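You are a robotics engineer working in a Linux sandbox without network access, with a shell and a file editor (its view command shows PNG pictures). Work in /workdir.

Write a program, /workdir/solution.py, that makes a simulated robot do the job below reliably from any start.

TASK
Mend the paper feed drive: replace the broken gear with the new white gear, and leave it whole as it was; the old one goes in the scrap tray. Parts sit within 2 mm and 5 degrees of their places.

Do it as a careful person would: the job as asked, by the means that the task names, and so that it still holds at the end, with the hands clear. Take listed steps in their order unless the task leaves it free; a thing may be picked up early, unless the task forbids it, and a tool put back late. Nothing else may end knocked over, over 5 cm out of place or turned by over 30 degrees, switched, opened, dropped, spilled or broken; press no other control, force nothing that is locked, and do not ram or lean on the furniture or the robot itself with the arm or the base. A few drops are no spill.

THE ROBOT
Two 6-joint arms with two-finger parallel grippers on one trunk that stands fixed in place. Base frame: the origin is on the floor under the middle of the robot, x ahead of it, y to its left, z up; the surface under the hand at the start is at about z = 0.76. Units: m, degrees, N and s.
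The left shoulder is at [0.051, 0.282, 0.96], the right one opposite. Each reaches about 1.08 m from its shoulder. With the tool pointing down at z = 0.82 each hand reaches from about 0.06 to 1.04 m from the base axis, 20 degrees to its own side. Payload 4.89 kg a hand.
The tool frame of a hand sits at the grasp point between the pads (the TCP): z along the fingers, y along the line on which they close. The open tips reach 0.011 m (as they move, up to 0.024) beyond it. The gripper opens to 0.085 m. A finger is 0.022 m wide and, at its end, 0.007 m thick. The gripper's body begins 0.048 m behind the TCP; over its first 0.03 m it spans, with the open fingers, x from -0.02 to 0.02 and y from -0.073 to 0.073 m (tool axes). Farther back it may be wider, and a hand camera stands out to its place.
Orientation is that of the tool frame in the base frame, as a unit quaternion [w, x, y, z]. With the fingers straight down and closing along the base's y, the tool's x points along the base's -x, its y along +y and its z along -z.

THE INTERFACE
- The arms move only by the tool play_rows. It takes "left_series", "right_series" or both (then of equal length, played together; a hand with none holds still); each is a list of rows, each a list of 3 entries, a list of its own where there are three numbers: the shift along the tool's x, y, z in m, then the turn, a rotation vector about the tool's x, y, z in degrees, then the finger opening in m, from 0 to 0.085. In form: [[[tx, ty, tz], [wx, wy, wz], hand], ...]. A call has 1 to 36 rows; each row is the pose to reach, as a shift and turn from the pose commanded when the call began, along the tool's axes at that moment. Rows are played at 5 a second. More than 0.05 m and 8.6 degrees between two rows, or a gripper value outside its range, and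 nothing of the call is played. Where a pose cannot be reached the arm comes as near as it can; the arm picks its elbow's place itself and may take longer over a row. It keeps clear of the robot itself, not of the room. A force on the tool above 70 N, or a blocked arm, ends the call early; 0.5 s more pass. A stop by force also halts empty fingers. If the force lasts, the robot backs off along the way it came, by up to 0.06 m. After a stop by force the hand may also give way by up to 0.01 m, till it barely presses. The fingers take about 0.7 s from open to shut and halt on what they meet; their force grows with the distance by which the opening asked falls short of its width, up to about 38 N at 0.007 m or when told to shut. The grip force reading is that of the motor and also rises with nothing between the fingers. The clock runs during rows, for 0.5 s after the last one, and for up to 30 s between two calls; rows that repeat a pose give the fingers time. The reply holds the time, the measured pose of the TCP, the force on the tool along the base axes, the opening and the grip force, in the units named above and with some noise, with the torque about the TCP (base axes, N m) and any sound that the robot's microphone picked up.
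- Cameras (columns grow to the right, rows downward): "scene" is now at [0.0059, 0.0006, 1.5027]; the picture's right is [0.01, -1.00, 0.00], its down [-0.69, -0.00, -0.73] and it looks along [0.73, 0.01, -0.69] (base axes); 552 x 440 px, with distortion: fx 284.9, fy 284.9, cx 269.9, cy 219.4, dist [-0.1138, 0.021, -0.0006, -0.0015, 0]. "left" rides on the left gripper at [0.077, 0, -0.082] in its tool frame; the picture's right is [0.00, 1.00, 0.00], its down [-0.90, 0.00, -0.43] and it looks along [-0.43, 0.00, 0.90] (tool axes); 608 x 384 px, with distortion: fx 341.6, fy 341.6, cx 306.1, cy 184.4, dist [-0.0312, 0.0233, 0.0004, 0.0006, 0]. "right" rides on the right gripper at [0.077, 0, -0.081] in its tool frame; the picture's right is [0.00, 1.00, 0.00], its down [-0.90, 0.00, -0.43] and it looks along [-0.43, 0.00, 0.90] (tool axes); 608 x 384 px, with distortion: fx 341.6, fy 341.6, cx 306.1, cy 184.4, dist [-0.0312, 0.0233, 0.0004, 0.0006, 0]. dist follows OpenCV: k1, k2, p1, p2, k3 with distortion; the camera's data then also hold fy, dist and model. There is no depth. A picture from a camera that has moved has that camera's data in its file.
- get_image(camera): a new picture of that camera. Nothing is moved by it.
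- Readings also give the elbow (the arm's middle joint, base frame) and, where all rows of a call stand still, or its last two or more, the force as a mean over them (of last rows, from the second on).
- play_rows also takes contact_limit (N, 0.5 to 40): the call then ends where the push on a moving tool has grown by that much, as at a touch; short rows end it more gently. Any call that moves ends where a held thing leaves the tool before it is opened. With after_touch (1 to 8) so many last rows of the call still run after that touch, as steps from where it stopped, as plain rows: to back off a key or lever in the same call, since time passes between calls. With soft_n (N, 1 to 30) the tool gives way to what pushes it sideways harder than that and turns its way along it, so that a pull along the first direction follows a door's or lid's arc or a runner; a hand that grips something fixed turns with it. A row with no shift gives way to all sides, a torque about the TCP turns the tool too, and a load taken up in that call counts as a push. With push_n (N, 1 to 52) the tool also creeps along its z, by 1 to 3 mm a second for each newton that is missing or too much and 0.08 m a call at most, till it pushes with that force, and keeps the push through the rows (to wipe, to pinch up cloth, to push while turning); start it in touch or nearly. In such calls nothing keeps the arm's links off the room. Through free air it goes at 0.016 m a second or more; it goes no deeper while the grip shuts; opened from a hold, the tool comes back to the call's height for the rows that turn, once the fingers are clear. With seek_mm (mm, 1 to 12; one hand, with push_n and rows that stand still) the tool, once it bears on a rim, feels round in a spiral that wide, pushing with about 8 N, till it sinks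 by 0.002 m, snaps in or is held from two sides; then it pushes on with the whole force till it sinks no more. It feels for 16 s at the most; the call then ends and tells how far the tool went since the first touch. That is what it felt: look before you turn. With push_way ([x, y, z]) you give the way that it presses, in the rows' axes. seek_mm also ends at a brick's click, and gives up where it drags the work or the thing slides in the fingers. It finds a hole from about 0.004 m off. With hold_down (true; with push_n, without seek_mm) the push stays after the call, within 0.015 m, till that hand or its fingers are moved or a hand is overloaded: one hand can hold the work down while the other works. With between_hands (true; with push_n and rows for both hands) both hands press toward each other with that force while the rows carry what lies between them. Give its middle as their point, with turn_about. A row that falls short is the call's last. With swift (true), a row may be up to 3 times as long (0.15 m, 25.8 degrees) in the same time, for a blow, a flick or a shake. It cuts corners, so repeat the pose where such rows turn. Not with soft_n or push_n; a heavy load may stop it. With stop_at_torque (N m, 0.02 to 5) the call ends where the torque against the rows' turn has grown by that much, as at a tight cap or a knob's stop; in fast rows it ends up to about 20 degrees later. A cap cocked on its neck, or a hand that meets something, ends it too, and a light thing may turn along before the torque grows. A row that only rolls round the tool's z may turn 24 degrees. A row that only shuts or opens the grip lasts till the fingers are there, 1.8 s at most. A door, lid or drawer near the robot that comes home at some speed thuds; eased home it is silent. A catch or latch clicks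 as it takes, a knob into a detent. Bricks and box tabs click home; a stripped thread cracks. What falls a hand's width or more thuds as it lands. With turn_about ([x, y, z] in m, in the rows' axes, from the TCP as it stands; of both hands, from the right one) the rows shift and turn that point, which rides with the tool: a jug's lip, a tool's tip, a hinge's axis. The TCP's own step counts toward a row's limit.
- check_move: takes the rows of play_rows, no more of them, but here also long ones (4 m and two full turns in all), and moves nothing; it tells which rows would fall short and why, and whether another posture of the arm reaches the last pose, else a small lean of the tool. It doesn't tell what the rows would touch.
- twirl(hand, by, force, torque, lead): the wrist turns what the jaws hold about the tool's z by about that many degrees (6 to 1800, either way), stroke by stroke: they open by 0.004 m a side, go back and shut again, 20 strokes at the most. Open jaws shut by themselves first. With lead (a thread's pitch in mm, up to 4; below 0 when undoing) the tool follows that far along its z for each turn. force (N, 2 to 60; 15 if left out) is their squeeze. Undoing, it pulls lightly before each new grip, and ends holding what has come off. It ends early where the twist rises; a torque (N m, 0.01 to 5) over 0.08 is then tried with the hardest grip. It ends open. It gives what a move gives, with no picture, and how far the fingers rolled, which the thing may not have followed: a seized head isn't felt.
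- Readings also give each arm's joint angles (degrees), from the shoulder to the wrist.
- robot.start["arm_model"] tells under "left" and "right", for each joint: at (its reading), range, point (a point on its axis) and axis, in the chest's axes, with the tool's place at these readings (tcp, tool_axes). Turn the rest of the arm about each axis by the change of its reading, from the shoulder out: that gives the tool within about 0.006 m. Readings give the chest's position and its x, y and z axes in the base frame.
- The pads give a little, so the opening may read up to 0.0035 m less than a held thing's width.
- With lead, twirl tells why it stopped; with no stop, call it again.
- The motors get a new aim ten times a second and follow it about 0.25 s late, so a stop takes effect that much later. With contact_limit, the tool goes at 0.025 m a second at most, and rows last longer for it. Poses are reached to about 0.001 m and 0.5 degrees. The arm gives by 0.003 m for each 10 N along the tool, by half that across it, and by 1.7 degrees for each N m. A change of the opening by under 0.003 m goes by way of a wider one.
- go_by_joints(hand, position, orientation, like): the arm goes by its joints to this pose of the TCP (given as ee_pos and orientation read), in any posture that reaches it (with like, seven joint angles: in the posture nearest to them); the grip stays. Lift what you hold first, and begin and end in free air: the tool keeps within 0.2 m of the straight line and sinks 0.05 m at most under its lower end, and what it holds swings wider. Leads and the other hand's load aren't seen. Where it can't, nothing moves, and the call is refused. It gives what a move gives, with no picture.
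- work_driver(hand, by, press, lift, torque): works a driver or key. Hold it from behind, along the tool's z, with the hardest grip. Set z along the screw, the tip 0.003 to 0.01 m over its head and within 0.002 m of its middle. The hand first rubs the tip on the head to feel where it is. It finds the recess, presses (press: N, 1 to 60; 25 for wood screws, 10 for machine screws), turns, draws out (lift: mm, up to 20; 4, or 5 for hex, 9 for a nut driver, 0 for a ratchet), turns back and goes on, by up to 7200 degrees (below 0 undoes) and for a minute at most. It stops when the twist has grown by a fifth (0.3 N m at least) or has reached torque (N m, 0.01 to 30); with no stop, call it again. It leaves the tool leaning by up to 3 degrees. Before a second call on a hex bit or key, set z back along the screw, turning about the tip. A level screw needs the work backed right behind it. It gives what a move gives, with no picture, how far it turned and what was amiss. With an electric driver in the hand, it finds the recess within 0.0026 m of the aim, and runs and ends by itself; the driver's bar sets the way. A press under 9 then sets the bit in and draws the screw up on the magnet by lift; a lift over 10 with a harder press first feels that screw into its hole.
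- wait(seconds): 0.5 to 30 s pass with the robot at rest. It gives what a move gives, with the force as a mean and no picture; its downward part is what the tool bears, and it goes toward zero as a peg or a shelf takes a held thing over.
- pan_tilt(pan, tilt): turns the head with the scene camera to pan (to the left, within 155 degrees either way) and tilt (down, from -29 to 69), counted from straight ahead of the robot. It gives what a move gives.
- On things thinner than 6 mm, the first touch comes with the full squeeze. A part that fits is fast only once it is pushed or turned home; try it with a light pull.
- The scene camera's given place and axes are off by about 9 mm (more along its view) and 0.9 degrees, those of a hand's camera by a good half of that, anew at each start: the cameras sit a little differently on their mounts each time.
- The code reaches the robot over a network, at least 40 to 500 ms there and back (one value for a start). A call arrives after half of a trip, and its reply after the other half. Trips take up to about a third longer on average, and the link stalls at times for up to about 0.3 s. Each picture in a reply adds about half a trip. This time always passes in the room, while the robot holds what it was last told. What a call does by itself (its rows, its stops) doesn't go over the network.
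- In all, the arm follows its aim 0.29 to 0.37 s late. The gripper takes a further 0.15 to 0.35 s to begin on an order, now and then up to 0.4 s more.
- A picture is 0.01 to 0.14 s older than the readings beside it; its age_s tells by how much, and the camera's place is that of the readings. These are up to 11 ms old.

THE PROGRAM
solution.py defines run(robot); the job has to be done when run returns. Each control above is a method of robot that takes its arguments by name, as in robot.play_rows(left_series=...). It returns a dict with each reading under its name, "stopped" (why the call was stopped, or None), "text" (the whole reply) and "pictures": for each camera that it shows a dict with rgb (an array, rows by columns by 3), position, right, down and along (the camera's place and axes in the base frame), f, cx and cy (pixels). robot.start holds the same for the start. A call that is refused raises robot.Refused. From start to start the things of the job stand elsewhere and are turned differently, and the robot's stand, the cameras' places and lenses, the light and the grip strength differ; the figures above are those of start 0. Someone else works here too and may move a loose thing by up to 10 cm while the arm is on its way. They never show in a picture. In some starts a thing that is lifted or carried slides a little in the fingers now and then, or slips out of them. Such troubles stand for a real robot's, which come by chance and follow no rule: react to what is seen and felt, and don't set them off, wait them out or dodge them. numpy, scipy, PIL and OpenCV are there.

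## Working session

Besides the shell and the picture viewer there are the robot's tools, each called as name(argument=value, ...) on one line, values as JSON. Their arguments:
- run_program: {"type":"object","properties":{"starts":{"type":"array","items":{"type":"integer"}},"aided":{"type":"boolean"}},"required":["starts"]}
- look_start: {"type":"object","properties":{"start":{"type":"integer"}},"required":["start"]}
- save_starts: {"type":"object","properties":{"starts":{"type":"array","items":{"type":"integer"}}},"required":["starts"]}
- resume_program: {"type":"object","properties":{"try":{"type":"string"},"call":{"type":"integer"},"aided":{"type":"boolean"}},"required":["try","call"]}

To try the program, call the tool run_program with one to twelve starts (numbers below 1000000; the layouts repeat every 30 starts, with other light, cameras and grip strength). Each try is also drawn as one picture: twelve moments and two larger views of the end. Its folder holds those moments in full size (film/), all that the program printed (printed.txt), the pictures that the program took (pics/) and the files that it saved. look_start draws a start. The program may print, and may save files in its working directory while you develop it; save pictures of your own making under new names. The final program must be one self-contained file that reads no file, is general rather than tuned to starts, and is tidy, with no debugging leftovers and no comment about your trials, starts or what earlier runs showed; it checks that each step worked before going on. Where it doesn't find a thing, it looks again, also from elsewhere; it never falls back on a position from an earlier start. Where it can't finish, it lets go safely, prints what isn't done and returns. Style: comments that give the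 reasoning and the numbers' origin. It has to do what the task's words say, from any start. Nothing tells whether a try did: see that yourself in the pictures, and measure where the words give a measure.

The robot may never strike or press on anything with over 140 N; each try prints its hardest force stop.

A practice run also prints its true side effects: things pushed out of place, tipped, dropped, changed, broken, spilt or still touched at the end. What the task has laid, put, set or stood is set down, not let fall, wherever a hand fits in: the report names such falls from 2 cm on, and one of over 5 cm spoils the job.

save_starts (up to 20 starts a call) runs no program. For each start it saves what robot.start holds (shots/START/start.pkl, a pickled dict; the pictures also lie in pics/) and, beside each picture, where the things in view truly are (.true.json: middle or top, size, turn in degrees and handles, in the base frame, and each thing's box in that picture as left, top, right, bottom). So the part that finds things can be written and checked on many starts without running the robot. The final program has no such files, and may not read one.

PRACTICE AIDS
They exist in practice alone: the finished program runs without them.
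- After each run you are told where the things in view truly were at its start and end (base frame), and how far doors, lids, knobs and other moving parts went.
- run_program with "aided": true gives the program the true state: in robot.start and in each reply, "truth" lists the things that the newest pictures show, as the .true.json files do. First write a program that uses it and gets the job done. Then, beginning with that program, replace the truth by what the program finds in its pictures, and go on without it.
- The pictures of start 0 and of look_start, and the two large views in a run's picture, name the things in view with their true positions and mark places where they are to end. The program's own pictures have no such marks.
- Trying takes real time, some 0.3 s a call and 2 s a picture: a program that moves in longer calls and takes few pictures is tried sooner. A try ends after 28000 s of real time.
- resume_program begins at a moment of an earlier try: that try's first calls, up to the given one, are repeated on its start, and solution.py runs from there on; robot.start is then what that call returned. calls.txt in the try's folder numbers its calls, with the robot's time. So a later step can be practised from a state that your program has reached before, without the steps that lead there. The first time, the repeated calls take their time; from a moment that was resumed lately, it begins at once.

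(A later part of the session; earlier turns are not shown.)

```bash
cd /workdir && cat s2_things.py
```

```text
# ---------------------------------------------------------------- the things on the bench
# Each thing has a pose and tells its solid columns, so that the hand can keep clear of it.

# Hue, saturation and least value, wide enough for the cameras' casts and the table's sheen.
TEAL, BROWN, RED = ((165, 204), (0.12, 1), 30), ((14, 36), (0.28, 1), 40), ((-15, 12), (0.3, 1), 40)
BLUE, BEIGE, WHITE = ((206, 245), (0.18, 1), 30), ((31, 60), (0.18, 0.55), 60), ((0, 360), (0, 0.17), 80)


def column(pose, half_x, half_y, radius, top, slope=0):
    """A column whose plan is a rectangle grown by `radius`; `top` is above the pose (mm) and may slope along x."""
    return np.r_[pose.p[:2], np.radians(pose.yaw), half_x * MM, half_y * MM, radius * MM, slope, pose.p[2] + top * MM]


def bareness(views, patches):
    """For each patch of points on the table, the share of them that some view shows bare."""
    return np.max([view.sample(view.project(patches), view.coloured(TEAL)) for view in views], axis=0).mean(-1)


class Support:
    """A thing that parts are taken from and put on. It stands level, its frame `level` mm over the table.

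    What lies within `extent` (mm) of that frame is on it; it looks the same turned by `symmetry` degrees.
    It is sought within `leeway` (mm) of patches of its `colour` that have its `areas` (mm2), and counts as
    found where its `colours` correlate with the picture by `sure`, which other things do not reach."""
    anchor = np.zeros(3)  # the middle of its patch of colour
    pose = None

    def bears(self, part):
        return bool(np.all(np.abs(self.pose.inv()(part.pose.p)) < np.array(self.extent) * MM))

    def is_at(self, pose):
        """Does the pose differ from the known one by no more than pictures from afar and from close by do?"""
        return pose is not None and pose.near(self.pose, 10, 5)

    def spot(self, view):
        """Try the colour model on every patch of its colour, turned every way. Returns pose and score."""
        found = [(None, 0.0)]
        for middle in view.patches(self.colour, TABLE_Z + self.level * MM + self.anchor[2], self.areas):
            if 0.3 < middle[0] < 1.1 and abs(middle[1]) < 0.7:
                shifted = self.colours - np.r_[self.anchor, 0, 0, 0]
                pose, score = search_colours(view, Pose(middle), shifted, (self.leeway, self.leeway, 0, 0, 0, 180))
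                found.append((pose * Pose(-self.anchor), score * self.is_real(view, pose * Pose(-self.anchor))))
        return best(found)

    def is_real(self, view, pose):
        return True

    def refine(self, view):
        """Its pose as seen from close by, or None if it is not there. What is fixed stays as it is."""
        return self.pose


class Drive(Support):
    """Its frame is the middle of the plate's top; y runs from the blue gear to the motor's pinion."""
    name, level, extent, symmetry = "drive", 42, (35, 77, 10), 360
    colour, areas, leeway, sure = BLUE, (200, 4000), 12, 0.62
    LAST, MIDDLE, FIRST, MOTOR = (flat(0, y, 1) for y in (-32.5, -3.7, 22.8, 48.4))
    anchor = LAST((0, 0, 0.018))
    # How far the bare table reaches behind it, strip by strip along y; the leaflet needs 60 to stay clear of it.
    STRIPS = np.arange(-720, 721, 60)
    room = np.full(len(STRIPS), 60)
    colours = np.vstack([
        paint((80, 84, 88), FIRST(circle(17, 5, 20)[:11]), FIRST(circle(4, 12, 6))),  # black gear
        paint((170, 155, 90), MOTOR(circle(3.8, 4, 8))),  # brass pinion
        paint((180, 155, 60), line((-31.8, 40, 0), (-31.8, 68, 0), 3)),  # yellow label
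        paint((55, 57, 60), lattice((-6.5, 6.5), (-85, -73, 73, 85), (2.7, 2.7))),  # clamps
        paint((130, 138, 140), rectangle(26, 67, 0, 0, 10)),  # plate
        paint((100, 125, 175), LAST(circle(19, 18, 20)), LAST(circle(13, 18, 10))),  # blue gear
        paint((170, 160, 125), MIDDLE(circle(16.5, 11.7, 20)[:11]), MIDDLE(circle(4, 22, 6)))])  # broken gear

    def is_real(self, view, pose):
        """The leaflet has a drawing of it, but that has paper all round, not table or tray."""
        pixels = view.project(pose(rectangle(60, 112, -42, 0, 10)[:, :3]))
        return view.sample(pixels, view.coloured(TEAL) + view.coloured(RED)).sum() > 0.5 * view.shows(pixels).sum()

    @staticmethod
    def edges(eye):
        """Label, plate and clamps: they show with the cover on or off."""
        x, y = eye[:2] / MM
        edges = [line((-29.9, 40, 0), (-29.9, 67, 0))] + [line((-33.2, y, 0), (-30.4, y, 0), 1) for y in (38.5, 69)]
        for s in (1, -1):
            edges += [line((34.2 * s, -69, z), (34.2 * s, 69, z), 3) for z in ((0, -1.9) if s * x > 36 else (0,))]
            z = 2.7 if s * y > 70 else 0
            edges.append(line((-8, 71.1 * s, z), (8, 71.1 * s, z), 1.5))
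            for t in (1, -1):
                if s * y < 77:
                    edges.append(line((12 * t, 76 * s, 0), (28 * t, 76 * s, 0)))
                z = 2.7 if t * x < 9 else 0
                edges.append(line((9 * t, 72 * s, z), (9 * t, (85 if z else 75) * s, z)))
        return np.vstack(edges)

    def calibrate(self, views):
        """From views of several sides: the camera's true place on the hand, the drive's pose, the share met.

        An error of the mount turns with the hand while the drive stays, so the two come apart."""
        matches = []
        for view in views:
            pose, _ = search_colours(view, self.pose, self.colours, (28, 28, 28, 0, 0, 8))
            pose, _ = search_edges([view], pose, self.edges, (4, 4, 8, 0, 0, 2), 2)
            pose, _ = fit([view], pose, self.edges, (5, 5, 5, 1, 1, 1))
            matches.append(find_edges(view, pose, self.edges, 1.5, 2))

        def residuals(step):
            for view in views:
                view.remount(step[:6])
            return misfit(views, self.pose.nudged(step[6:]), matches)

        step = np.zeros(12)
        for scale in (20, 5, 1, 0.4, 0.4):
            step, share = solve(residuals, matches, step, (5, 5, 9, 0.6, 0.6, 0.6, 20, 20, 0.3, 0.05, 0.05, 5), scale)
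            if scale <= 1:
                matches = [find_edges(view, self.pose.nudged(step[6:]), self.edges, 1.5, 2) for view in views]
        return step[:6], self.pose.nudged(step[6:]), share

    def measure_room(self, views, tray):
        """The strips are sampled 15 mm wider on each side and count 10 mm short, so no corner is missed.

        What the tray hides, up to 20 mm round it, is table too."""
        cells = self.pose([[lattice(x, y + np.arange(-45, 46, 10), -self.level) for x in range(70, 301, 10)]
                           for y in self.STRIPS])
        hidden = np.all(np.abs(tray.pose.inv()(cells)) < np.array((70, 85, 10)) * MM, axis=-1)
        bare = np.maximum(bareness(views, cells[..., None, :]), hidden).mean(-1) > 0.75
        self.room = np.maximum(60, 50 + 10 * np.cumprod(bare, axis=1).sum(1))

    def way_out(self, part):
        """The shift that draws a gear out from under the plate's edge, should it have rolled there."""
        x, y, z = self.pose.inv()(part.pose.p) / MM
        return self.pose.R[:, 0] * np.sign(x) * max(0, 62 - abs(x)) * MM * (z < -10 and abs(y) < 100)

    def columns(self):
        parts = [(Pose(), 45, 96, 0, -36), (Pose(), 35, 77, 0, 0), (Pose(), 20, 90, 0, -2),  # base, plate, stands
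                 (self.LAST, 0, 0, 2, 30), (self.MIDDLE, 0, 0, 2, 24.5),  # shafts
                 (self.FIRST, 0, 0, 20.5, 6), (self.FIRST, 0, 0, 7.5, 17), (self.MOTOR, 0, 0, 7, 9)]
        parts += [(flat(x, y, 0), 2, 2, 0, 7) for x in (23, -23) for y in (57, -57)]  # the cover's posts
        parts += [(flat(0, y, 0), 9, 8, 0, 8) for y in (79, -79)]  # clamps and their bolts
        # Where the bare table ends, the leaflet may stand: it leans back by 26 degrees and is 270 high.
        parts += [(flat(x + 70, y, -self.level), 70, 30, 0, 155, 2) for x, y in zip(self.room, self.STRIPS)]
        return [column(self.pose * where, *size) for where, *size in parts]


class Board(Support):
    """The peg board, 137 square. Its frame is the middle of its top."""
    name, level, extent, symmetry = "peg board", 6, (68, 68, 10), 90
    colour, areas, leeway, sure = BROWN, (6000, 26000), 20, 0.72
    PEGS = [flat(x, y, 0) for x in (38.1, -38.1) for y in (38.1, -38.1)]
    colours = np.vstack([paint((140, 98, 65), rectangle(62, 62, 0, 0, 10), rectangle(18, 18, 0, 0, 12)),
                         paint(TABLE_RGB, rectangle(77, 77, -6, 0, 10))])

    @staticmethod
    def edges(eye):
        """The outline of its top, the lower edge of each side that faces the camera, and the pegs' sides."""
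        top = rectangle(68.7, 68.7, 0, 6)
        outward = np.where(np.abs(top[:, :3]) > 67 * MM, np.sign(top[:, :3]), 0)
        lower = top[outward @ eye > 68 * MM] - np.r_[6 * MM * UP, 0, 0, 0]
        feet = [peg.p / MM + side * unit(np.cross(UP, eye - peg.p)) for peg in Board.PEGS for side in (2, -2)]
        return np.vstack([top, lower] + [line(foot, foot + 8 * UP, 1) for foot in feet])

    def refine(self, view):
        """The hand hides much of it, so a fit may settle a peg's width off; several starts compete."""
        rough, _ = search_edges([view], self.pose, self.edges, (14, 14, 0, 0, 0, 6))
        starts = [self.pose] + [rough * flat(x, y, 0) for x in (-3, 0, 3) for y in (-3, 0, 3)]
        pose, share = best(fit([view], start, self.edges, (4, 4, 1, 0, 0, 2), (5, 3, 2, 1.5)) for start in starts)
        return pose.at_height_of(self.pose) if share > 0.55 else None

    def columns(self):
        return [column(self.pose, 68, 68, 0, 0)] + [column(self.pose * peg, 0, 0, 2, 10) for peg in self.PEGS]


class Tray(Support):
    """The scrap tray, 100 x 130 with sloping walls. Its frame is the middle of its floor."""
    name, level, extent, symmetry = "scrap tray", 4, (45, 60, 25), 180
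    colour, areas, leeway, sure = RED, (4000, 20000), 20, 0.68
    anchor = UP * 0.015
    colours = np.vstack([paint((190, 75, 75), rectangle(46, 61, 20, 0, 10), rectangle(15, 30, 0, 0, 15)),
                         paint(TABLE_RGB, rectangle(55, 70, 20, 0, 10))])

    def refine(self, view):
        """From close by its ends may be hidden, so the old pose stays unless a new one is clearly better."""
        pose, score = search_colours(view, self.pose, self.colours, (20, 20, 0, 0, 0, 6))
        if score < colour_score(view, self.pose, np.zeros((1, 6)), self.colours)[0] + 0.05:
            pose = self.pose
        return pose if score > 0.45 else None

    def columns(self):
        walls = [(flat(45 * s, 0, 0), 5, 65) for s in (1, -1)] + [(flat(0, 60 * s, 0), 50, 5) for s in (1, -1)]
        return [column(self.pose, 50, 65, 0, 0)] + [column(self.pose * where, *half, 0, 20) for where, *half in walls]


class Part:
    """A loose part. `pose` is where it was last seen; `lost` says that it is not there any more.

    The pads may take it from its `spins` (degrees), `shifts` beside its middle and `depths` past its
    `waist` (mm); `rests` are the tilts at which it can be left standing."""
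    pose, lost = None, False

    def grips(self):
        """Each way to hold it as it lies, as (cost, grip).

        The pads stay parallel to its axis; deep, straight and central grips hold best."""
        for spin, lean in product(self.spins, range(-180, 180, 5)):
            R = downward(spin, lean)
            hand = self.pose * Pose(R=R)
            if not workable(lean_of(hand)) or abs(roll_of(hand)) > 35:
                continue
            slant = max(abs(lean_of(hand)), abs(roll_of(hand)))
            for (cost, width, height, past), shift, spare in product(self.bites(lean), self.shifts, (13, 7)):
                middle = turn(UP, spin) @ (shift, 0, height)
                pose = Pose((middle - R[:, 2] * (tip_reach(width) - past)) * MM, R)
                x, _, z = pose.inv()(self.outline).T / MM
                if np.all(z > np.where(np.abs(x) < 22, -24, -42)):  # clear of the fingers' links and the body
                    yield cost + slant / 5 + abs(shift) / 5 + (13 - spare) / 3, Grip(pose, width, width + spare)

    def bites(self, lean):
        """Where the pads may bite: cost, its width there, the height, and how far the tips go past that."""
        return [((self.depths[0] - past) / 4, self.width, self.waist, past) for past in self.depths]

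    def rest(self, grip):
        """The least of the tilts at which it can be left on the table in this grip, or None."""
        return min((tilt for tilt in self.rests if workable(lean_of(grip.pose) + tilt)), key=abs, default=None)


class Gear(Part):
    """A gear of module 0.8, in mm from the middle of its foot: a boss, the wheel, a hub or pinion on top."""
    spins, shifts = range(-180, 180, 15), (0,)
    rests = *range(-70, 71, 5), 180  # up to 70 degrees it tips onto its boss; beyond, it may stay on its rim
    distance = 0.16  # from which single teeth show well

    def __init__(self, name, colour, teeth, under, face, height):
        self.name, self.colour, self.teeth, self.height = name, colour, teeth, height
        self.under, self.face = under, face
        self.radius, self.width, self.waist = 0.4 * teeth + 0.12, 0.8 * teeth - 1, (under + face) / 2
        # How far the tips pass the wheel's middle; the deepest ends 1.8 mm above the foot.
        self.depths = [self.waist - 1.8] + [past for past in (10, 7, 5, 3.5) if past < self.waist - 3]
        self.outline = np.vstack([circle(self.radius + 1, under, 16), circle(self.radius + 1, face, 16),
                                  circle(4.3, 0, 6), circle(7.5, height, 6)])

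    def bites(self, lean):
        """Where there is no room round the wheel, hub or boss will do; they are 12 and 9 thick."""
        ends = {0: [(12, 12, self.face + 2, 0)], -180: [(12, 9, self.under - 2, 0)]}
        return super().bites(lean) + ends.get(lean, [])

    def columns(self):
        tops = self.pose(self.outline)[:, 2] / MM
        wheel, hub = self.pose((0, 0, self.waist * MM)), self.pose((0, 0, self.height * MM))
        return [column(Pose((*wheel[:2], 0)), 0, 0, self.radius + 1, tops[:32].max()),
                column(Pose((*hub[:2], 0)), 0, 0, 7.5, tops.max())]

    def side(self, eye):
        """The heights of the wheel's face and of the bore's end on the side that is turned to the eye."""
        return (self.face, self.height) if eye[2] > self.waist * MM else (self.under, 0)

    def edges(self, eye):
        """Tip, flank, root and flank of each tooth, with a tooth on the x axis; the bore, weighted thrice."""
        out, (face, end) = circle(1, 0, 4 * self.teeth) / MM, self.side(eye)
        radius = self.radius + np.resize([1.0, 0, -0.6, 0], (len(out), 1))
        way = np.cross(UP, out) + np.resize([0, -2.5, 0, 2.5], (len(out), 1)) * out
        teeth = np.hstack([(out * radius + UP * face) * MM, unit(way)])
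        return np.vstack([teeth] + [ring(2, end, 16)] * 3)

    def tooth_waves(self, view, pose, steps):
        """The beat of tooth and gap, as a complex number for each nudged pose and each tooth.

        Its angle tells where in its pitch the tooth stands; if all agree, the sum's size nears 1."""
        face, _ = self.side(pose.inv()(view.camera.p))
        rim, inside = circle(self.radius + 0.1, face, 4 * self.teeth), circle(self.radius - 2.5, face, self.teeth)
        pixels = view.project(pose.scatter(steps, np.vstack([rim, inside])))
        rim, inside = np.split(view.sample(pixels, view.smooth), [4 * self.teeth], axis=1)
        unlike = np.linalg.norm(rim.reshape(len(steps), -1, 4, 3) - inside[:, :, None], axis=-1)
        wave, seen = -unlike @ np.array([1, 1j, -1, -1j]), view.shows(pixels[:, :4 * self.teeth:4])
        return seen * wave / (np.abs(wave) + 6) / np.maximum(seen.sum(1, keepdims=True), 0.7 * self.teeth)

    def measure(self, view, guess, span):
        """The pose near the guess, and how sure that is: the share of edges met, if beat and colour agree."""
        def beat(steps, stage):
            # At first only neighbouring teeth need be in step; in the end, all of them.
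            sectors = np.linspace(0, self.teeth, max(1, 8 >> stage), endpoint=False).astype(int)
            return np.abs(np.add.reduceat(self.tooth_waves(view, guess, steps), sectors, axis=1)).sum(1)

        def attempt():
            pose, strength = search(beat, guess, span, (0.6, 0.6, 1.2, 3, 3, 1))
            phase = np.angle(self.tooth_waves(view, pose, np.zeros((1, 6))).sum(), deg=True) / self.teeth
            slack = np.minimum(span, (3, 3, 3, 6, 6, 0)) + (0, 0, 0, 0, 0, 1)
            pose, share = fit([view], pose * flat(0, 0, 0, phase), self.edges, slack, (2, 1.5, 1.5, 1), 0.5)
            colour = view.sample(view.project(pose(circle(15, self.waist))), view.coloured(self.colour)).mean()
            # A gear is round: its turn is kept as it was guessed.
            return pose * flat(0, 0, 0, (pose.inv() * guess).yaw), share * (strength > 0.35 and colour > 0.3)

        # The beat has side peaks half a pitch off, so several searches compete.
        return best(attempt() for _ in range(3))

    def standing(self, view):
        if abs(unit(self.pose.inv()(view.camera.p))[2]) < 0.6:
            return self.pose, 1  # so nearly edge on, the teeth hide each other
        if self.pose.tilt > 0.1:
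            return self.measure(view, self.pose, (5, 5, 4, 4, 4, 0))
        pose, share = self.measure(view, self.pose, (8, 8, 1.5, 0, 0, 0))
        return pose.at_height_of(self.pose), share

    def placed(self, view):
        return self.measure(view, self.pose, (5, 5, 5, 3, 3, 0))

    def held(self, view):
        """The pads centre it and square it; it can slide between them, and swing about their line."""
        across = self.pose.R.T @ view.camera.R[:, 0]
        spin = flat(0, 0, 0, np.degrees(np.arctan2(-across[0], across[1])))
        pose, share = self.measure(view, self.pose * spin, (8, 1.2, 10, 2, 14, 0))
        return pose * spin.inv(), share

    def glimpses(self, view):
        """Where it may lie, the likeliest first: round patches of its colour and size, and its last place."""
        grid = lattice(np.arange(-300, 301, 4), np.arange(-300, 301, 4), 0) + view.on_level(view.K[:2, 2], 0.795)
        probes = np.vstack([circle(10, 0, 6), circle(15, 0, 10), circle(30, 0, 16)])
        found = view.sample(view.project(grid[:, None] + probes), view.coloured(self.colour))
        away = np.hypot(*(grid - self.pose.p)[:, :2].T)
        scores = np.maximum(found[:, :16].mean(1) - found[:, 16:].mean(1) - away / 0.5, 0.5 * (away < 3 * MM))
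        guesses = []
        while scores.max() > 0.3 and len(guesses) < 3:
            guesses.append(Pose(grid[scores.argmax()]))
            scores[np.linalg.norm(grid - guesses[-1].p, axis=1) < 30 * MM] = 0
        return guesses

    def identify(self, views, guess):
        """Its pose however it lies, given a point near its wheel: first the rough ring, then the single teeth.

        The wheel looks alike from both sides; the height of the bore's end tells which one is up."""
        rings = np.vstack([circle(self.radius - 0.3, 0, 24), circle(self.radius - 6, 0, 12)])
        maps = [np.dstack([view.roughness(), view.coloured(self.colour)]) for view in views]
        blurred = [[cv2.GaussianBlur(each, (0, 0), width) for each in maps] for width in (3, 2, 1, 1, 1)]

        def ring_score(steps, stage):
            found = sum(view.sample(view.project(guess.scatter(steps, rings)), each)
                        for view, each in zip(views, blurred[stage]))
            return found[:, :24, 0].mean(1) + 0.5 * (found[:, 24:, 1] - found[:, 24:, 0]).mean(1)

        face, _ = search(ring_score, guess, (35, 35, 32, 60, 60, 0), (3, 3, 5, 12, 12, 1))
        view = min(views, key=lambda view: angle_between(unit(view.camera.p - face.p), face.R[:, 2]))
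        ways = []
        for side, height, end in 2 * ((Pose(), self.face, self.height), (OVER, self.under, 0)):
            pose, share = self.measure(view, face * side * flat(0, 0, -height), (2.5, 2.5, 4, 9, 9, 0))
            _, bore = fit(views, pose, lambda eye: ring(2, end, 24), (1, 1, 0.5, 0, 0, 0), (2, 1.5, 1), 0.5)
            ways.append(((pose, share), bore + share / 2, pose * flat(0, 0, height) * side))
            face = best(ways)[2]
        return best(ways)[0]


class Cover(Part):
    """The clear cover, 54 x 120 x 36, in mm from the middle of its rim."""
    name, width, waist, distance = "cover", 54, 22, 0.2
    spins, shifts, depths = (90, -90), (0, 15, -15, 45, -45), (16, 10, 4, -4)
    rests = 0, 90, -90, 180  # on its rim, on end or on its roof
    outline = lattice((-27, 0, 27), np.linspace(-60, 60, 9), (0, 36))

    def columns(self):
        points = self.pose(self.outline).astype(np.float32) / MM
        middle, (width, length), yaw = cv2.minAreaRect(points[:, :2].copy())
        return [column(flat(*middle, 0, yaw), width / 2, length / 2, 0, points[:, 2].max())]

    @staticmethod
    def edges(eye):
        """Its outline and, seen through it, its walls' inner edges, where pictures show these rounded edges."""
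        x, y = eye[:2] / MM
        edges = [rectangle(25.4, 58.8, 34.2, 4, 4)]
        for s in (1, -1):
            if s * x > 27:
                edges.append(line((26.9 * s, -58, 1.4), (26.9 * s, 58, 1.4)))
            else:
                edges += [line((26.8 * s, -57, 37.4), (26.8 * s, 57, 37.4)),
                          line((25.2 * s, -56, 1.4), (25.2 * s, 56, 1.4), 4)]
            if s * y > 60:
                edges.append(line((-25, 61 * s, 1.4), (25, 61 * s, 1.4), 1))
            else:
                edges += [line((-24, 59.3 * s, 37.4), (24, 59.3 * s, 37.4), 1),
                          line((-23, 58.4 * s, 1.4), (23, 58.4 * s, 1.4), 4)]
            edges += [line((25.7 * s, 61 * t, 2), (25.7 * s, 61 * t, 33))
                      for t in (1, -1) if (s * x > 27) != (t * y > 60)]
        # From its open side it looks much the same.
        edges = np.vstack(edges)
        return edges if eye[2] > 18 * MM else edges * (1, 1, -1, 1, 1, -1) + (0, 0, 36 * MM, 0, 0, 0)

    def measure(self, view, guess, span):
        """Inner and outer edges are easily mixed up, so several starts compete."""
        starts = [guess] + [search_edges([view], guess, self.edges, span, width)[0] for width in (3, 6)]
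        return best(fit([view], pose, self.edges, np.minimum(span, 3)) for pose in starts)

    def standing(self, view):
        return self.measure(view, self.pose, (8, 8, 0, 0, 0, 5) if self.pose.tilt < 1 else (4, 4, 4, 4, 4, 4))

    def placed(self, view):
        return self.measure(view, self.pose, (3, 3, 5, 2, 2, 2))

    def held(self, view):
        return self.measure(view, self.pose, (0.8, 8, 10, 8, 0.8, 0.8))

    def glimpses(self, view):
        """The best match on the table within 12 cm, and its last place."""
        last = flat(*self.pose((0, 0, 18 * MM))[:2] / MM, TABLE_Z / MM, self.pose.yaw)
        return [search_edges([view], last, self.edges, (120, 120, 0, 0, 0, 25))[0], last]

    def identify(self, views, guess):
        """It stands level on the table, lies askew on top of something, or has hardly moved."""
        ways = (guess, (30, 30, 0, 0, 0, 20)), (guess.raised(35), (35, 25, 25, 20, 40, 20)), (self.pose, (9,) * 6)
        finds = []
        for (start, span), width in product(ways, (4, 8)):
            rough, _ = search_edges(views, start, self.edges, span, width)
            finds.append(search_edges(views, rough, self.edges, np.minimum(span, 9)))
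        pose, score = best(finds)
        return pose, 3 * score  # a true match scores a fifth or more, clutter an eighth
```

```bash
cd /workdir && cat s1_core.py
```

```text
"""Mend the paper feed drive.

As the leaflet shows: the cover comes off, then the blue gear, which overlaps the broken one; the
broken gear goes to the scrap tray, the white gear onto its shaft, and blue gear and cover go back.

Things are found by fitting small models to the hand cameras' pictures. Their sizes (in mm) and
colours are measured on the parts; places always come from this run's pictures. Every transfer is
one loop: see the part, plan a grip that clears its neighbours, take it, measure it in the fingers,
set it down by touch, and see that it is there. Whatever goes amiss leads back into that loop.
"""
from collections import namedtuple
from dataclasses import dataclass
from functools import partial
from itertools import product

import cv2
import numpy as np
from scipy.spatial.transform import Rotation

MM = 0.001
UP = np.array([0.0, 0.0, 1.0])
TABLE_Z, TABLE_RGB = 0.76, (42, 97, 110)
RANDOM = np.random.default_rng(0)


# ---------------------------------------------------------------- geometry

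def turn(axis, degrees):
    return Rotation.from_rotvec(np.radians(degrees) * np.asarray(axis, float)).as_matrix()


def unit(v):
    return v / np.maximum(np.linalg.norm(v, axis=-1, keepdims=True), 1e-12)


def wrap(angle, period=360.0):
    return (angle + period / 2) % period - period / 2


def angle_between(a, b):
    return np.degrees(np.arccos(np.clip(a @ b, -1, 1)))


class Pose:
    """A frame: a * b chains two frames, pose(points) maps points out of it."""

    def __init__(self, p=(0, 0, 0), R=np.eye(3)):
        self.p, self.R = np.array(p, float), np.array(R, float)

    def __mul__(self, other):
        return Pose(self(other.p), self.R @ other.R)

    def __call__(self, points):
        return np.asarray(points, float) @ self.R.T + self.p

    def inv(self):
        return Pose(-self.R.T @ self.p, self.R.T)

    def raised(self, millimetres):
        return Pose(self.p + UP * millimetres * MM, self.R)

    def at_height_of(self, other):
        return self.raised((other.p[2] - self.p[2]) / MM)

    def nudged(self, step):
        """Shifted by step[:3] (mm) and turned by step[3:] (degrees), along its own axes."""
        step = np.asarray(step, float)
        return self * Pose(step[:3] * MM, Rotation.from_rotvec(step[3:], degrees=True).as_matrix())

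    def step_to(self, other):
        gap = self.inv() * other
        return np.r_[gap.p / MM, Rotation.from_matrix(gap.R).as_rotvec(degrees=True)]

    def near(self, other, millimetres, degrees):
        step = self.step_to(other)
        return np.linalg.norm(step[:3]) < millimetres and np.linalg.norm(step[3:]) < degrees

    def scatter(self, steps, points):
        """The points as each of many nudged poses would map them: steps x points x 3."""
        spins = Rotation.from_rotvec(steps[:, 3:], degrees=True).as_matrix()
        return points @ (self.R @ spins).swapaxes(1, 2) + self(steps[:, None, :3] * MM)

    @property
    def yaw(self):
        return np.degrees(np.arctan2(self.R[1, 0], self.R[0, 0]))

    @property
    def tilt(self):
        return angle_between(self.R[:, 2], UP)


def flat(x, y, z, yaw=0.0):
    """An upright frame, given in mm and degrees."""
    return Pose(np.array([x, y, z]) * MM, turn(UP, yaw))


OVER = Pose(R=turn((1, 0, 0), 180))


def lattice(xs, ys, zs):
    return np.stack(np.meshgrid(xs, ys, zs, indexing="ij"), -1).reshape(-1, 3) * MM


def circle(radius, z, count=24):
    a = np.arange(count) * 2 * np.pi / count
    return np.column_stack([radius * np.cos(a), radius * np.sin(a), np.full(count, z)]) * MM


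# ---------------------------------------------------------------- the hand
# Fingers and body have their specified sizes; links, camera and wrist are measured, with a margin.

# The hand camera in the tool frame as specified (its axes: right, down, along).
CAMERA = Pose((0.077, 0, -0.082), turn((0, 1, 0), -25.5) @ turn(UP, 90))


@dataclass
class Grip:
    """The tool's pose in a part's frame, the width between the pads, and the opening that frees it (mm)."""
    pose: Pose
    width: float
    opening: float


def downward(heading, lean=0.0, roll=0.0):
    """Fingers down; the camera looks toward `heading`, and so do the fingers, by `lean`. `roll` tips the pads' line."""
    return Rotation.from_euler("ZXY", (heading, roll, 180 - lean), degrees=True).as_matrix()


def heading_of(tool):
    return np.degrees(np.arctan2(-tool.R[0, 1], tool.R[1, 1]))


def lean_of(tool):
    return np.degrees(np.arctan2(-tool.R[2, 0], -tool.R[2, 2]))


def roll_of(tool):
    return 90 - angle_between(tool.R[:, 1], UP)


def workable(lean):
    """Leaning forward brings the camera down to the table, leaning back the wrist; these are the limits."""
    return -72 < wrap(lean) < 47


def tip_reach(opening):
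    """How far (mm) the finger tips stand beyond the TCP: 11 open, 24 shut, on an arc."""
    return 24 - 13 * (max(opening - 10, 0) / 75) ** 2


def finger_hulls(opening):
    """Pad and linkage of each finger as convex hulls in the tool frame."""
    y, z = opening / 2, tip_reach(opening)
    tip = lattice((-11, 11), (y, y + 7), z)
    root = lattice((-11, 11), (y, y + 16), (z - 45, z - 22))
    knuckle = lattice((-20, 20), (y + 2, 73), (-70, z - 50))
    return [np.vstack(part) * (1, side, 1) for part in ((tip, root), (root, knuckle)) for side in (1, -1)]


def hand_points(width, opening):
    """Points on the fingers, all the way from `opening` to `width`, and on body, camera and wrist."""
    z = tip_reach(width)
    finger = [lattice(np.linspace(-11, 11, 5), np.linspace(width / 2, opening / 2 + thick, 4), z - back)
              for back, thick in ((0, 7), (12, 9.5), (24, 12), (37, 14), (46, 31))]
    body, camera = lattice((-20, 0, 20), (20, 45, 73), (-48, -78)), lattice((55, 80, 104), (7, 22), (-64, -88, -112))
    # The wrist's front comes lowest when the hand leans; there the points lie close enough to meet the tray's rim.
    front = lattice(-50, range(5, 46, 10), range(-80, -130, -8))
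    half = np.vstack([*finger, body, camera, front, lattice((-50, 50), (15, 45), range(-80, -301, -20))])
    return np.vstack([half, half * (1, -1, 1)])


# ---------------------------------------------------------------- pictures

def tint(rgb):
    """Log colour ratios and, weighted less, log brightness: light and cast only add to them."""
    r, g, b = np.moveaxis(np.log(np.asarray(rgb, np.float32) + 8), -1, 0)
    return np.stack([r - g, b - (r + g) / 2, 0.15 * (r + g + b)], -1)


def colour_cast(rgb):
    """A camera's cast: roughly from the table, a picture's bluest tenth; then from the grey floor, paper and metal."""
    pixels = np.asarray(rgb, np.float32).reshape(-1, 3)
    pixels = pixels[pixels.max(1) > 50]
    shades = pixels / pixels.mean(1, keepdims=True)
    table = shades[np.argsort(tint(pixels) @ (1, -1, 0))[:len(pixels) // 10]]
    cast = np.median(table, axis=0) / TABLE_RGB * np.mean(TABLE_RGB)
    for saturation in (0.22, 0.12):
        grey = shades[np.ptp(shades / cast, axis=1) < saturation]
        if len(grey) > 1000:
            cast = np.median(grey, axis=0)
    return cast.astype(np.float32)


class View:
    """One hand-camera picture. `mount` corrects the camera's stated place on the hand, `cast` its colours."""

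    def __init__(self, picture, opening, mount, cast):
        self.rgb = np.asarray(picture["rgb"], np.float32) / cast
        self.K = np.array([[picture["f"], 0, picture["cx"]],
                           [0, picture.get("fy", picture["f"]), picture["cy"]], [0, 0, 1]])
        self.dist = np.array(picture.get("dist", np.zeros(5)), float)
        axes = np.column_stack([picture["right"], picture["down"], picture["along"]])
        self.stated = Pose(picture["position"], Rotation.from_matrix(axes).as_matrix())
        self.remount(mount)
        self.smooth, soft = cv2.GaussianBlur(self.rgb, (0, 0), 0.6), cv2.GaussianBlur(self.rgb, (0, 0), 1.5)
        self.hsv = cv2.cvtColor(soft, cv2.COLOR_RGB2HSV)
        self.seen = np.ones(self.rgb.shape[:2], np.float32)
        self.tints = np.dstack([tint(soft), self.seen])
        for hull in finger_hulls(opening):
            self.hide((self.camera * CAMERA.inv())(hull))

    def remount(self, mount):
        self.camera = self.stated.nudged(mount)

    def hide(self, points):
        """Leave out the part of the picture that these points span, and 4 pixels round it."""
        hull = cv2.convexHull(np.round(self.project(points)).astype(np.int32))
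        cv2.fillConvexPoly(self.seen, hull, 0)
        cv2.polylines(self.seen, [hull], True, 0, 8)
        self.tints[..., 3], self.ridge_maps = self.seen, {}

    def project(self, points):
        q = (points - self.camera.p) @ self.camera.R
        depth = np.maximum(q[..., 2], 0.01)
        x, y = np.clip(q[..., 0] / depth, -2, 2), np.clip(q[..., 1] / depth, -2, 2)
        k1, k2, p1, p2, k3 = self.dist
        r = x * x + y * y
        gain = 1 + r * (k1 + r * (k2 + r * k3))
        u = x * gain + 2 * p1 * x * y + p2 * (r + 2 * x * x)
        v = y * gain + 2 * p2 * x * y + p1 * (r + 2 * y * y)
        return np.stack([self.K[0, 0] * u + self.K[0, 2], self.K[1, 1] * v + self.K[1, 2]], -1)

    def on_level(self, pixels, z):
        """Where the rays through these pixels meet the height z (one for all, or one each)."""
        xy = cv2.undistortPoints(np.asarray(pixels, float).reshape(-1, 1, 2), self.K, self.dist)
        rays = np.column_stack([xy.reshape(-1, 2), np.ones(len(xy))]) @ self.camera.R.T
        return self.camera.p + rays * ((z - self.camera.p[2]) / np.minimum(rays[:, 2], -0.05))[:, None]

    def sample(self, pixels, image):
        count = pixels.size // 2
        grid = np.resize(pixels.astype(np.float32), (count // 1024 + 1, 1024, 2))
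        values = cv2.remap(image, grid, None, cv2.INTER_LINEAR, borderMode=cv2.BORDER_CONSTANT)
        return values.reshape(-1, *image.shape[2:])[:count].reshape(pixels.shape[:-1] + image.shape[2:])

    def shows(self, pixels):
        return self.sample(pixels, self.seen) > 0.99

    def coloured(self, colour):
        """1 where the picture has this colour: ranges of hue (degrees) and saturation, least value."""
        (first, last), (palest, fullest), darkest = colour
        hue, saturation, value = np.moveaxis(self.hsv, -1, 0)
        return self.seen * (((hue - first) % 360 <= last - first) & (saturation >= palest)
                            & (saturation <= fullest) & (value >= darkest))

    def patches(self, colour, z, areas):
        """The middles of the patches of a colour whose area (mm2), at the height z, is in range."""
        middles = []
        mask = self.coloured(colour).astype(np.uint8)
        for outline in cv2.findContours(mask, cv2.RETR_EXTERNAL, cv2.CHAIN_APPROX_SIMPLE)[0]:
            moments = cv2.moments((self.on_level(cv2.convexHull(outline), z)[:, :2] / MM).astype(np.float32))
            if areas[0] < moments["m00"] < areas[1]:
                middles.append(np.r_[np.array([moments["m10"], moments["m01"]]) / moments["m00"] * MM, z])
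        return middles

    def ridges(self, width):
        """Edge map, smeared over `width` pixels, as (cos, sin) of twice the edge's normal.

        Faint and bold edges count nearly alike, so the clear cover shows; the broad slopes of
        the table's sheen drop out in the difference of two blurs."""
        if width not in self.ridge_maps:
            image, seen = cv2.GaussianBlur(self.rgb, (0, 0), 1.0), self.seen[..., None]
            gx, gy = cv2.Sobel(image, -1, 1, 0) / 8, cv2.Sobel(image, -1, 0, 1) / 8
            xx, xy, yy = (gx * gx).sum(2), (gx * gy).sum(2), (gy * gy).sum(2)
            edge = seen * np.dstack([xx - yy, 2 * xy]) / (xx + yy + 6)[..., None]
            self.ridge_maps[width] = seen * (cv2.GaussianBlur(edge, (0, 0), width)
                                             - cv2.GaussianBlur(edge, (0, 0), 3 * width + 2))
        return self.ridge_maps[width]

    def roughness(self):
        """Near 1 where edges run every way within a few pixels, as on a row of teeth; 0 on plain edges."""
        gx, gy = cv2.Sobel(self.smooth, -1, 1, 0) / 8, cv2.Sobel(self.smooth, -1, 0, 1) / 8
        xx, xy, yy = (cv2.GaussianBlur(product.sum(2), (0, 0), 1.8) for product in (gx * gx, gx * gy, gy * gy))
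        least = (xx + yy) / 2 - np.hypot((xx - yy) / 2, xy)
        return self.seen * least / (least + 12 + 0.05 * (xx + yy))


# ---------------------------------------------------------------- searching and fitting
# A span or slack gives, for each of a pose's six steps, how far it may be off.
# An edge model gives, for a camera at `eye` (in the thing's own frame), rows of six numbers:
# a point on an edge and the edge's direction. A colour model's rows are a point and its tint.

def line(a, b, step=2.0):
    a, b = np.array(a, float), np.array(b, float)
    count = max(1, round(np.linalg.norm(b - a) / step))
    points = a + (b - a) * ((np.arange(count) + 0.5) / count)[:, None]
    return np.hstack([points * MM, np.tile(unit(b - a), (count, 1))])


def ring(radius, z, count):
    points = circle(radius, z, count)
    return np.hstack([points, unit(np.cross(UP, points))])


def rectangle(half_x, half_y, z, trim, step=2.0):
    """The four straight sides of a rectangle, `trim` short of its corners."""
    return np.vstack([line((s * half_x, trim - half_y, z), (s * half_x, half_y - trim, z), step) for s in (1, -1)]
                     + [line((trim - half_x, s * half_y, z), (half_x - trim, s * half_y, z), step) for s in (1, -1)])


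def paint(rgb, *points):
    points = np.vstack([some[:, :3] for some in points])
    return np.hstack([points, np.tile(tint(rgb), (len(points), 1))])


def best(finds):
    """Of (pose, score, ...) tuples, the one with the highest score."""
    return max(finds, key=lambda find: find[1])


def in_batches(score, steps):
    return np.concatenate([score(some) for some in np.array_split(steps, len(steps) // 1500 + 1)])


def search(score, pose, span, cell):
    """The best pose within the span: sample each cell a few times, then close in on the best.

    score(steps, stage) rates the nudged poses, more strictly from stage to stage.
    Returns the pose and its score."""
    span = np.array(span, float)
    count = int(np.clip(3 * np.prod(np.maximum(1, span / cell)), 600, 60000))
    steps, spread = RANDOM.uniform(-1, 1, (count, 6)) * span, np.minimum(span, cell)
    for stage in range(5):
        scores = in_batches(lambda some: score(some, stage), steps)
        kept = steps[np.argsort(-scores)[:24 >> stage]]
        steps = np.vstack([kept, np.repeat(kept, 480 // len(kept), axis=0)])
        steps[len(kept):] += RANDOM.normal(0, 0.6, steps[len(kept):].shape) * spread
        spread = spread * 0.6
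    return pose.nudged(kept[0]), scores.max()


def colour_score(view, pose, steps, colours):
    """Correlation of the model's tints with the picture's, for each nudged pose."""
    wanted = colours[:, 3:] - colours[:, 3:].mean(0)
    found, seen = np.split(view.sample(view.project(pose.scatter(steps, colours[:, :3])), view.tints), [3], axis=2)
    found = seen * (found - (seen * found).sum(1, keepdims=True) / (seen.sum(1, keepdims=True) + 1e-6))
    # The floor under the picture's variance keeps plain patches from scoring by their grain.
    variance = (found ** 2).sum((1, 2)) + 0.1 * (wanted ** 2).sum()
    return (found * wanted).sum((1, 2)) / np.sqrt(variance * (wanted ** 2).sum())


def search_colours(view, pose, colours, span):
    return search(lambda steps, _: colour_score(view, pose, steps, colours), pose, span, (2, 2, 2, 4, 4, 3))


def edge_score(view, pose, steps, edges, width):
    """How well the edges lie on edges in the picture, for each nudged pose."""
    ends = np.vstack([edges[:, :3], edges[:, :3] + 0.5 * MM * edges[:, 3:]])
    start, end = np.split(view.project(pose.scatter(steps, ends)), 2, axis=1)
    u, v = np.moveaxis(unit(end - start), -1, 0)
    found = view.sample(start, view.ridges(width))
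    return np.mean(found[..., 0] * (v * v - u * u) - found[..., 1] * 2 * u * v, axis=1)


def search_edges(views, pose, model, span, width=4):
    def score(steps, stage):
        eyes = [pose.nudged(steps[0] * (stage > 0)).inv()(view.camera.p) for view in views]
        return np.mean([edge_score(view, pose, steps, model(eye)[::1 if stage else 3], max(1, width >> stage))
                        for view, eye in zip(views, eyes)], axis=0)

    return search(score, pose, span, np.array((0.4, 0.4, 0.6, 0.6, 0.6, 0.4)) * width)


def find_edges(view, pose, model, reach, run):
    """For each model point, the colour step across its edge that is nearest and clearest.

    It looks `reach` pixels to either side and averages over `run` pixels along the edge. Returns
    the model points in view, their edge normals, the pixels found and a weight that grows from
    0 to 1 as the step rises out of the picture's grain."""
    edges = model(pose.inv()(view.camera.p))
    edges = edges[view.shows(view.project(pose(edges[:, :3])))]
    pixels = view.project(pose(edges[:, :3]))
    along = unit(view.project(pose(edges[:, :3] + 0.2 * MM * edges[:, 3:])) - pixels)
    normal = along[:, ::-1] * (1, -1)
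    offsets = np.arange(-reach - 1, reach + 1.01, 0.5)
    grid = (pixels[:, None, None] + offsets[:, None, None] * normal[:, None, None]
            + np.linspace(-run, run, 2 * int(np.ceil(run)) + 1)[:, None] * along[:, None, None])
    profile = view.sample(grid, view.smooth).mean(2)
    slope = np.linalg.norm(profile[:, 2:] - profile[:, :-2], axis=-1)
    left, mid, right, offsets = slope[:, :-2], slope[:, 1:-1], slope[:, 2:], offsets[2:-2]
    clear = mid / (mid + 6.0) * ((mid >= left) & (mid > right))
    pick = np.arange(len(clear)), np.argmax(clear * np.exp(-0.5 * (offsets / (0.7 * reach)) ** 2), axis=1)
    bend = np.minimum(left[pick] - 2 * mid[pick] + right[pick], -1e-6)
    offset = offsets[pick[1]] + np.clip(0.25 * (left[pick] - right[pick]) / bend, -0.25, 0.25)
    return edges[:, :3], normal, pixels + offset[:, None] * normal, clear[pick]


def misfit(views, pose, matches):
    return np.concatenate([np.sum((view.project(pose(points)) - found) * normal, axis=1)
                           for view, (points, normal, found, _) in zip(views, matches)])


def solve(residuals, matches, step, slack, scale):
    """Robust Gauss-Newton steps. Returns the step and the share of edges then met to 0.7 px."""
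    free, weight = np.flatnonzero(slack), np.concatenate([match[3] for match in matches])
    prior, step = 1 / np.array(slack, float)[free] ** 2, step.copy()
    for _ in range(3):
        error = residuals(step)
        slope = np.column_stack([residuals(step + 0.01 * np.eye(len(step))[i]) - error for i in free]) / 0.01
        # Neighbouring edge points share their errors, so each counts as if it were 1.5 px off.
        weighted = slope.T * (weight ** 2 / (1 + (error / scale) ** 2) / 1.5 ** 2)
        step[free] -= np.linalg.solve(weighted @ slope + np.diag(prior), weighted @ error + prior * step[free])
    return step, np.sum((np.abs(residuals(step)) < 0.7) & (weight > 0.3)) / max(len(weight), 40)


def fit(views, pose, model, slack, reaches=(3, 2, 1.5, 1.5), run=2.0):
    """Pull the model onto the pictures' edges. Returns the pose and the share of edges met."""
    step = np.zeros(6)
    for reach in reaches:
        matches = [find_edges(view, pose.nudged(step), model, reach, run) for view in views]
        step, share = solve(lambda step: misfit(views, pose.nudged(step), matches), matches, step, slack, reach / 4)
    return pose.nudged(step), share
```

```bash
cd /workdir && cat s9_debug.py state.py replay.py build.sh && ls runs | tail -30
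```

```text
# ================================================================ development only
import builtins, pickle, time, traceback
np.set_printoptions(suppress=True, linewidth=220, precision=1, floatmode='fixed')
LOG=[]; TRUTH={}; STATE=dict(n=0,job=None,calls=0)
NAMES={'cover':'clear gear cover','blue gear':'blue gear','broken gear':'broken gear','white gear':'white gear','peg board':'gear peg board','scrap tray':'scrap tray'}
def dbg(*a):
    with open('debug.txt','a') as f: builtins.print(*a,file=f)
def print(*a):
    dbg('##',*a)
    if a[0].startswith("Stop"): builtins.print(*a)
def true_err(name,pose):
    t=TRUTH.get(NAMES.get(name))
    if not t or not pose: return ''
    h={'cover':18,'blue gear':13.5,'broken gear':11,'white gear':11}.get(name,0)
    e=(pose((0,0,h*MM))-t['centre'])/MM
    return 'err %s true tilt %s yaw %s'%(e if h else e[:2],t['tilt'],t['yaw']+90)
def ps(p): return 'None' if not p else '%s yaw %.1f tilt %.1f'%(p.p/MM,p.yaw,p.tilt)
class Spy:
    def __init__(s,robot): s.r=robot; s.start=robot.start; s.Refused=robot.Refused
    def play_rows(s,**k):
        STATE['calls']+=1; r=s.r.play_rows(**k); STATE['reply']=r; return r
    def get_image(s,camera):
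        STATE['calls']+=1; r=s.r.get_image(camera=camera); STATE['n']+=1
        for t in r.get('truth') or []:
            if 'centre' in t: TRUTH[t['name']]=t
        job=STATE['job']; arm=job.arm
        LOG.append(dict(n=STATE['n'],side=camera,w=arm.width,mount=arm.mount,cast=arm.cast,pic={k:v for k,v in r['pictures'][camera].items() if k!='rgb'},truth=r.get('truth'),
            by=[f.name for f in traceback.extract_stack()[-7:-2]],
            poses={t.name:(t.pose.p,t.pose.R) for t in job.parts+job.supports if t.pose},after={}))
        return r
def wrap_method(cls,name,after):
    f=getattr(cls,name)
    def g(self,*a,**k):
        t=time.process_time(); r=f(self,*a,**k); after(self,r,time.process_time()-t,*a,**k); return r
    setattr(cls,name,g)
def _play(arm,r,t,poses,**o):
    R=STATE['reply']
    extra=[l[:70] for l in R['text'].split('\n') if not l.startswith(('left_','right_','chest','head','time_s','left joints','right joints'))]
    dbg('   ',STATE['calls'],arm.side[0],traceback.extract_stack()[-5].name,traceback.extract_stack()[-6].name,'t%.0f'%R['time_s'],len(poses),arm.pose.p/MM,'h%.0f'%heading_of(arm.pose),'e',(arm.pose.p-poses[-1].p)/MM,'F',np.array(R[arm.side+'_ft_force']),'w%.1f'%arm.width,*extra)
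wrap_method(Arm,'play',_play)
def _measure(kind):
    def f(self,r,t,*a):
        pose,share=r
        if LOG and pose: LOG[-1]['after'][self.name]=(pose.p,pose.R,share)
        dbg('  pic',STATE['n'],kind,self.name,ps(pose),'share %.2f'%share,'step',self.pose.step_to(pose) if pose else '',true_err(self.name,pose),'%.1fs'%t)
    return f
for c in (Gear,Cover):
    for k in ('standing','placed','held','identify'):
        if hasattr(c,k): wrap_method(c,k,_measure(k))
    if hasattr(c,'glimpses'): wrap_method(c,'glimpses',lambda s,r,t,*a:dbg('  pic',STATE['n'],'glimpses',s.name,[(g.p/MM).round().tolist() for g in r],TRUTH.get(NAMES[s.name],{}).get('centre'),'%.1fs'%t))
for c in (Board,Tray): wrap_method(c,'refine',lambda s,r,t,*a:dbg('  pic',STATE['n'],'refine',s.name,ps(r),s.pose.step_to(r) if r else '',true_err(s.name,r)))
wrap_method(Support,'spot',lambda s,r,t,*a:dbg('  spot',s.name,'%.2f'%r[1],ps(r[0]),true_err(s.name,r[0])))
wrap_method(Drive,'calibrate',lambda s,r,t,v:dbg('  CAL',len(v),r[0],ps(r[1]),'share %.2f'%r[2],'%.1fs'%t))
wrap_method(Job,'plan',lambda s,r,t,part,*a:dbg('PLAN',part.name,'none' if not r else ' '.join(map(str,(r[0].side,'h%.0f'%heading_of(part.pose*r[1].pose),type(a[0]).__name__,'lean%.0f'%lean_of(part.pose*r[1].pose),'roll%.0f'%roll_of(part.pose*r[1].pose),'rho%.0f'%lean_of(r[1].pose),r[1].pose.p/MM,'w%.0f/%.0f'%(r[1].width,r[1].opening)))),'%.1fs'%t))
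wrap_method(Job,'__init__',lambda s,r,t,*a:STATE.update(job=s))
_run=run
def run(robot):
    try: _run(Spy(robot))
    finally: pickle.dump(LOG,open('log.pkl','wb'))
from replay import *
import pickle
def restore(run,n=-1):
    L=pickle.load(open(f'runs/{run}/log.pkl','rb'))
    class R:
        start={s+k:v for s,y in (('left',.5),('right',-.5)) for k,v in (('_orientation',[0,0,1,0]),('_ee_pos',[.5,y,1.08]),('_grip_width',.085),('_ft_force',[0,0,0]))}
    job=Job(R()); e=L[n]
    for t in job.parts+job.supports:
        if t.name in e['poses']: t.pose=Pose(*e['poses'][t.name])
        if t.name in e['after']: t.pose=Pose(*e['after'][t.name][:2])
    mounts={x['side']:x['mount'] for x in L}
    job.overviews=[view(run,x['n'],x['w'],mounts[x['side']]) for x in L if 'survey' in x['by'] and 'calibrate' not in x['by'] and 'locate' not in x['by']]
    job.drive.measure_room(job.overviews,job.tray)
    return job
import glob, os, json, cv2, numpy as np, importlib
import final as F
from final import *
np.set_printoptions(suppress=True, linewidth=200, precision=1, floatmode='fixed')
def files(run): return sorted(f for f in glob.glob('runs/'+run+'/pics/*.png') if not os.path.basename(f).startswith('000'))
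def cast(run,side): return colour_cast(cv2.imread([f for f in files(run) if side in f][0])[...,::-1])
def view(run,n,w=85,mount=np.zeros(6)):
    f=files(run)[n-1]; j=json.load(open(f[:-4]+'.json')); j['rgb']=cv2.imread(f)[...,::-1]
    return View(j,w,mount,cast(run,'left' if 'left' in f else 'right'))
def ps(p): return 'None' if not p else '%s yaw %.1f tilt %.1f'%(p.p/MM,p.yaw,p.tilt)
def draw(v,pairs,k=2,box=None):
    im=cv2.resize(np.clip(v.rgb,0,255).astype(np.uint8),None,fx=k,fy=k,interpolation=cv2.INTER_CUBIC)
    for pts,col in pairs:
        for u in v.project(pts): cv2.circle(im,tuple(np.round((u+0.5)*k*16-8).astype(int)),16,col,-1,cv2.LINE_AA,4)
    if box: im=im[box[1]*k:box[3]*k,box[0]*k:box[2]*k]
    return im[::-1,::-1].copy()
def save(ims,f,cols=2):
    while len(ims)%cols: ims.append(0*ims[0])
    cv2.imwrite(f,np.vstack([np.hstack(ims[i:i+cols]) for i in range(0,len(ims),cols)])[...,::-1])
#!/bin/bash
cd /workdir; cat s1_core.py s2_things.py > vis2.py; cat s1_core.py s2_things.py s3_arm.py s4_job.py > final.py
cat final.py "$@" > solution.py; python3 -c "import solution"
032_start136
032_start137
032_start138
032_start139
032_start140
032_start141
032_start142
033_start137
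034_start137
035_start137
036_start137
037_start141
038_start143
038_start144
038_start145
038_start146
038_start147
038_start148
039_start149
039_start150
039_start151
039_start152
039_start153
039_start154
039_start155
039_start156
039_start157
039_start158
039_start178
039_start179
```

```bash
cd /workdir && grep -n "" runs/039_start150/debug.txt | sed -n '60,220p' | cut -c1-230
```

```text
60:    54 r withdraw run t126 22 [647.4 242.7 788.3] h94 e [-0.3 -1.4 24.4] F [1.2 0.1 1.0] w43.0 stopped in row 16 (right hand): the force on the tool changed by as mu
61:    55 r spread let_go t127 3 [648.3 241.4 788.2] h94 e [ 0.9 -1.3 -0.1] F [ 0.1 -0.7 -0.1] w56.9
62:    56 r let_go withdraw t130 8 [648.0 241.3 832.5] h94 e [ 0.6 -1.2  0.2] F [-0.9 -0.6  0.2] w56.9
63:    57 r travel park t135 24 [ 497.8 -500.1 1080.0] h-0 e [-2.2 -0.1  0.0] F [ 0.8  0.2 -0.5] w84.7
```

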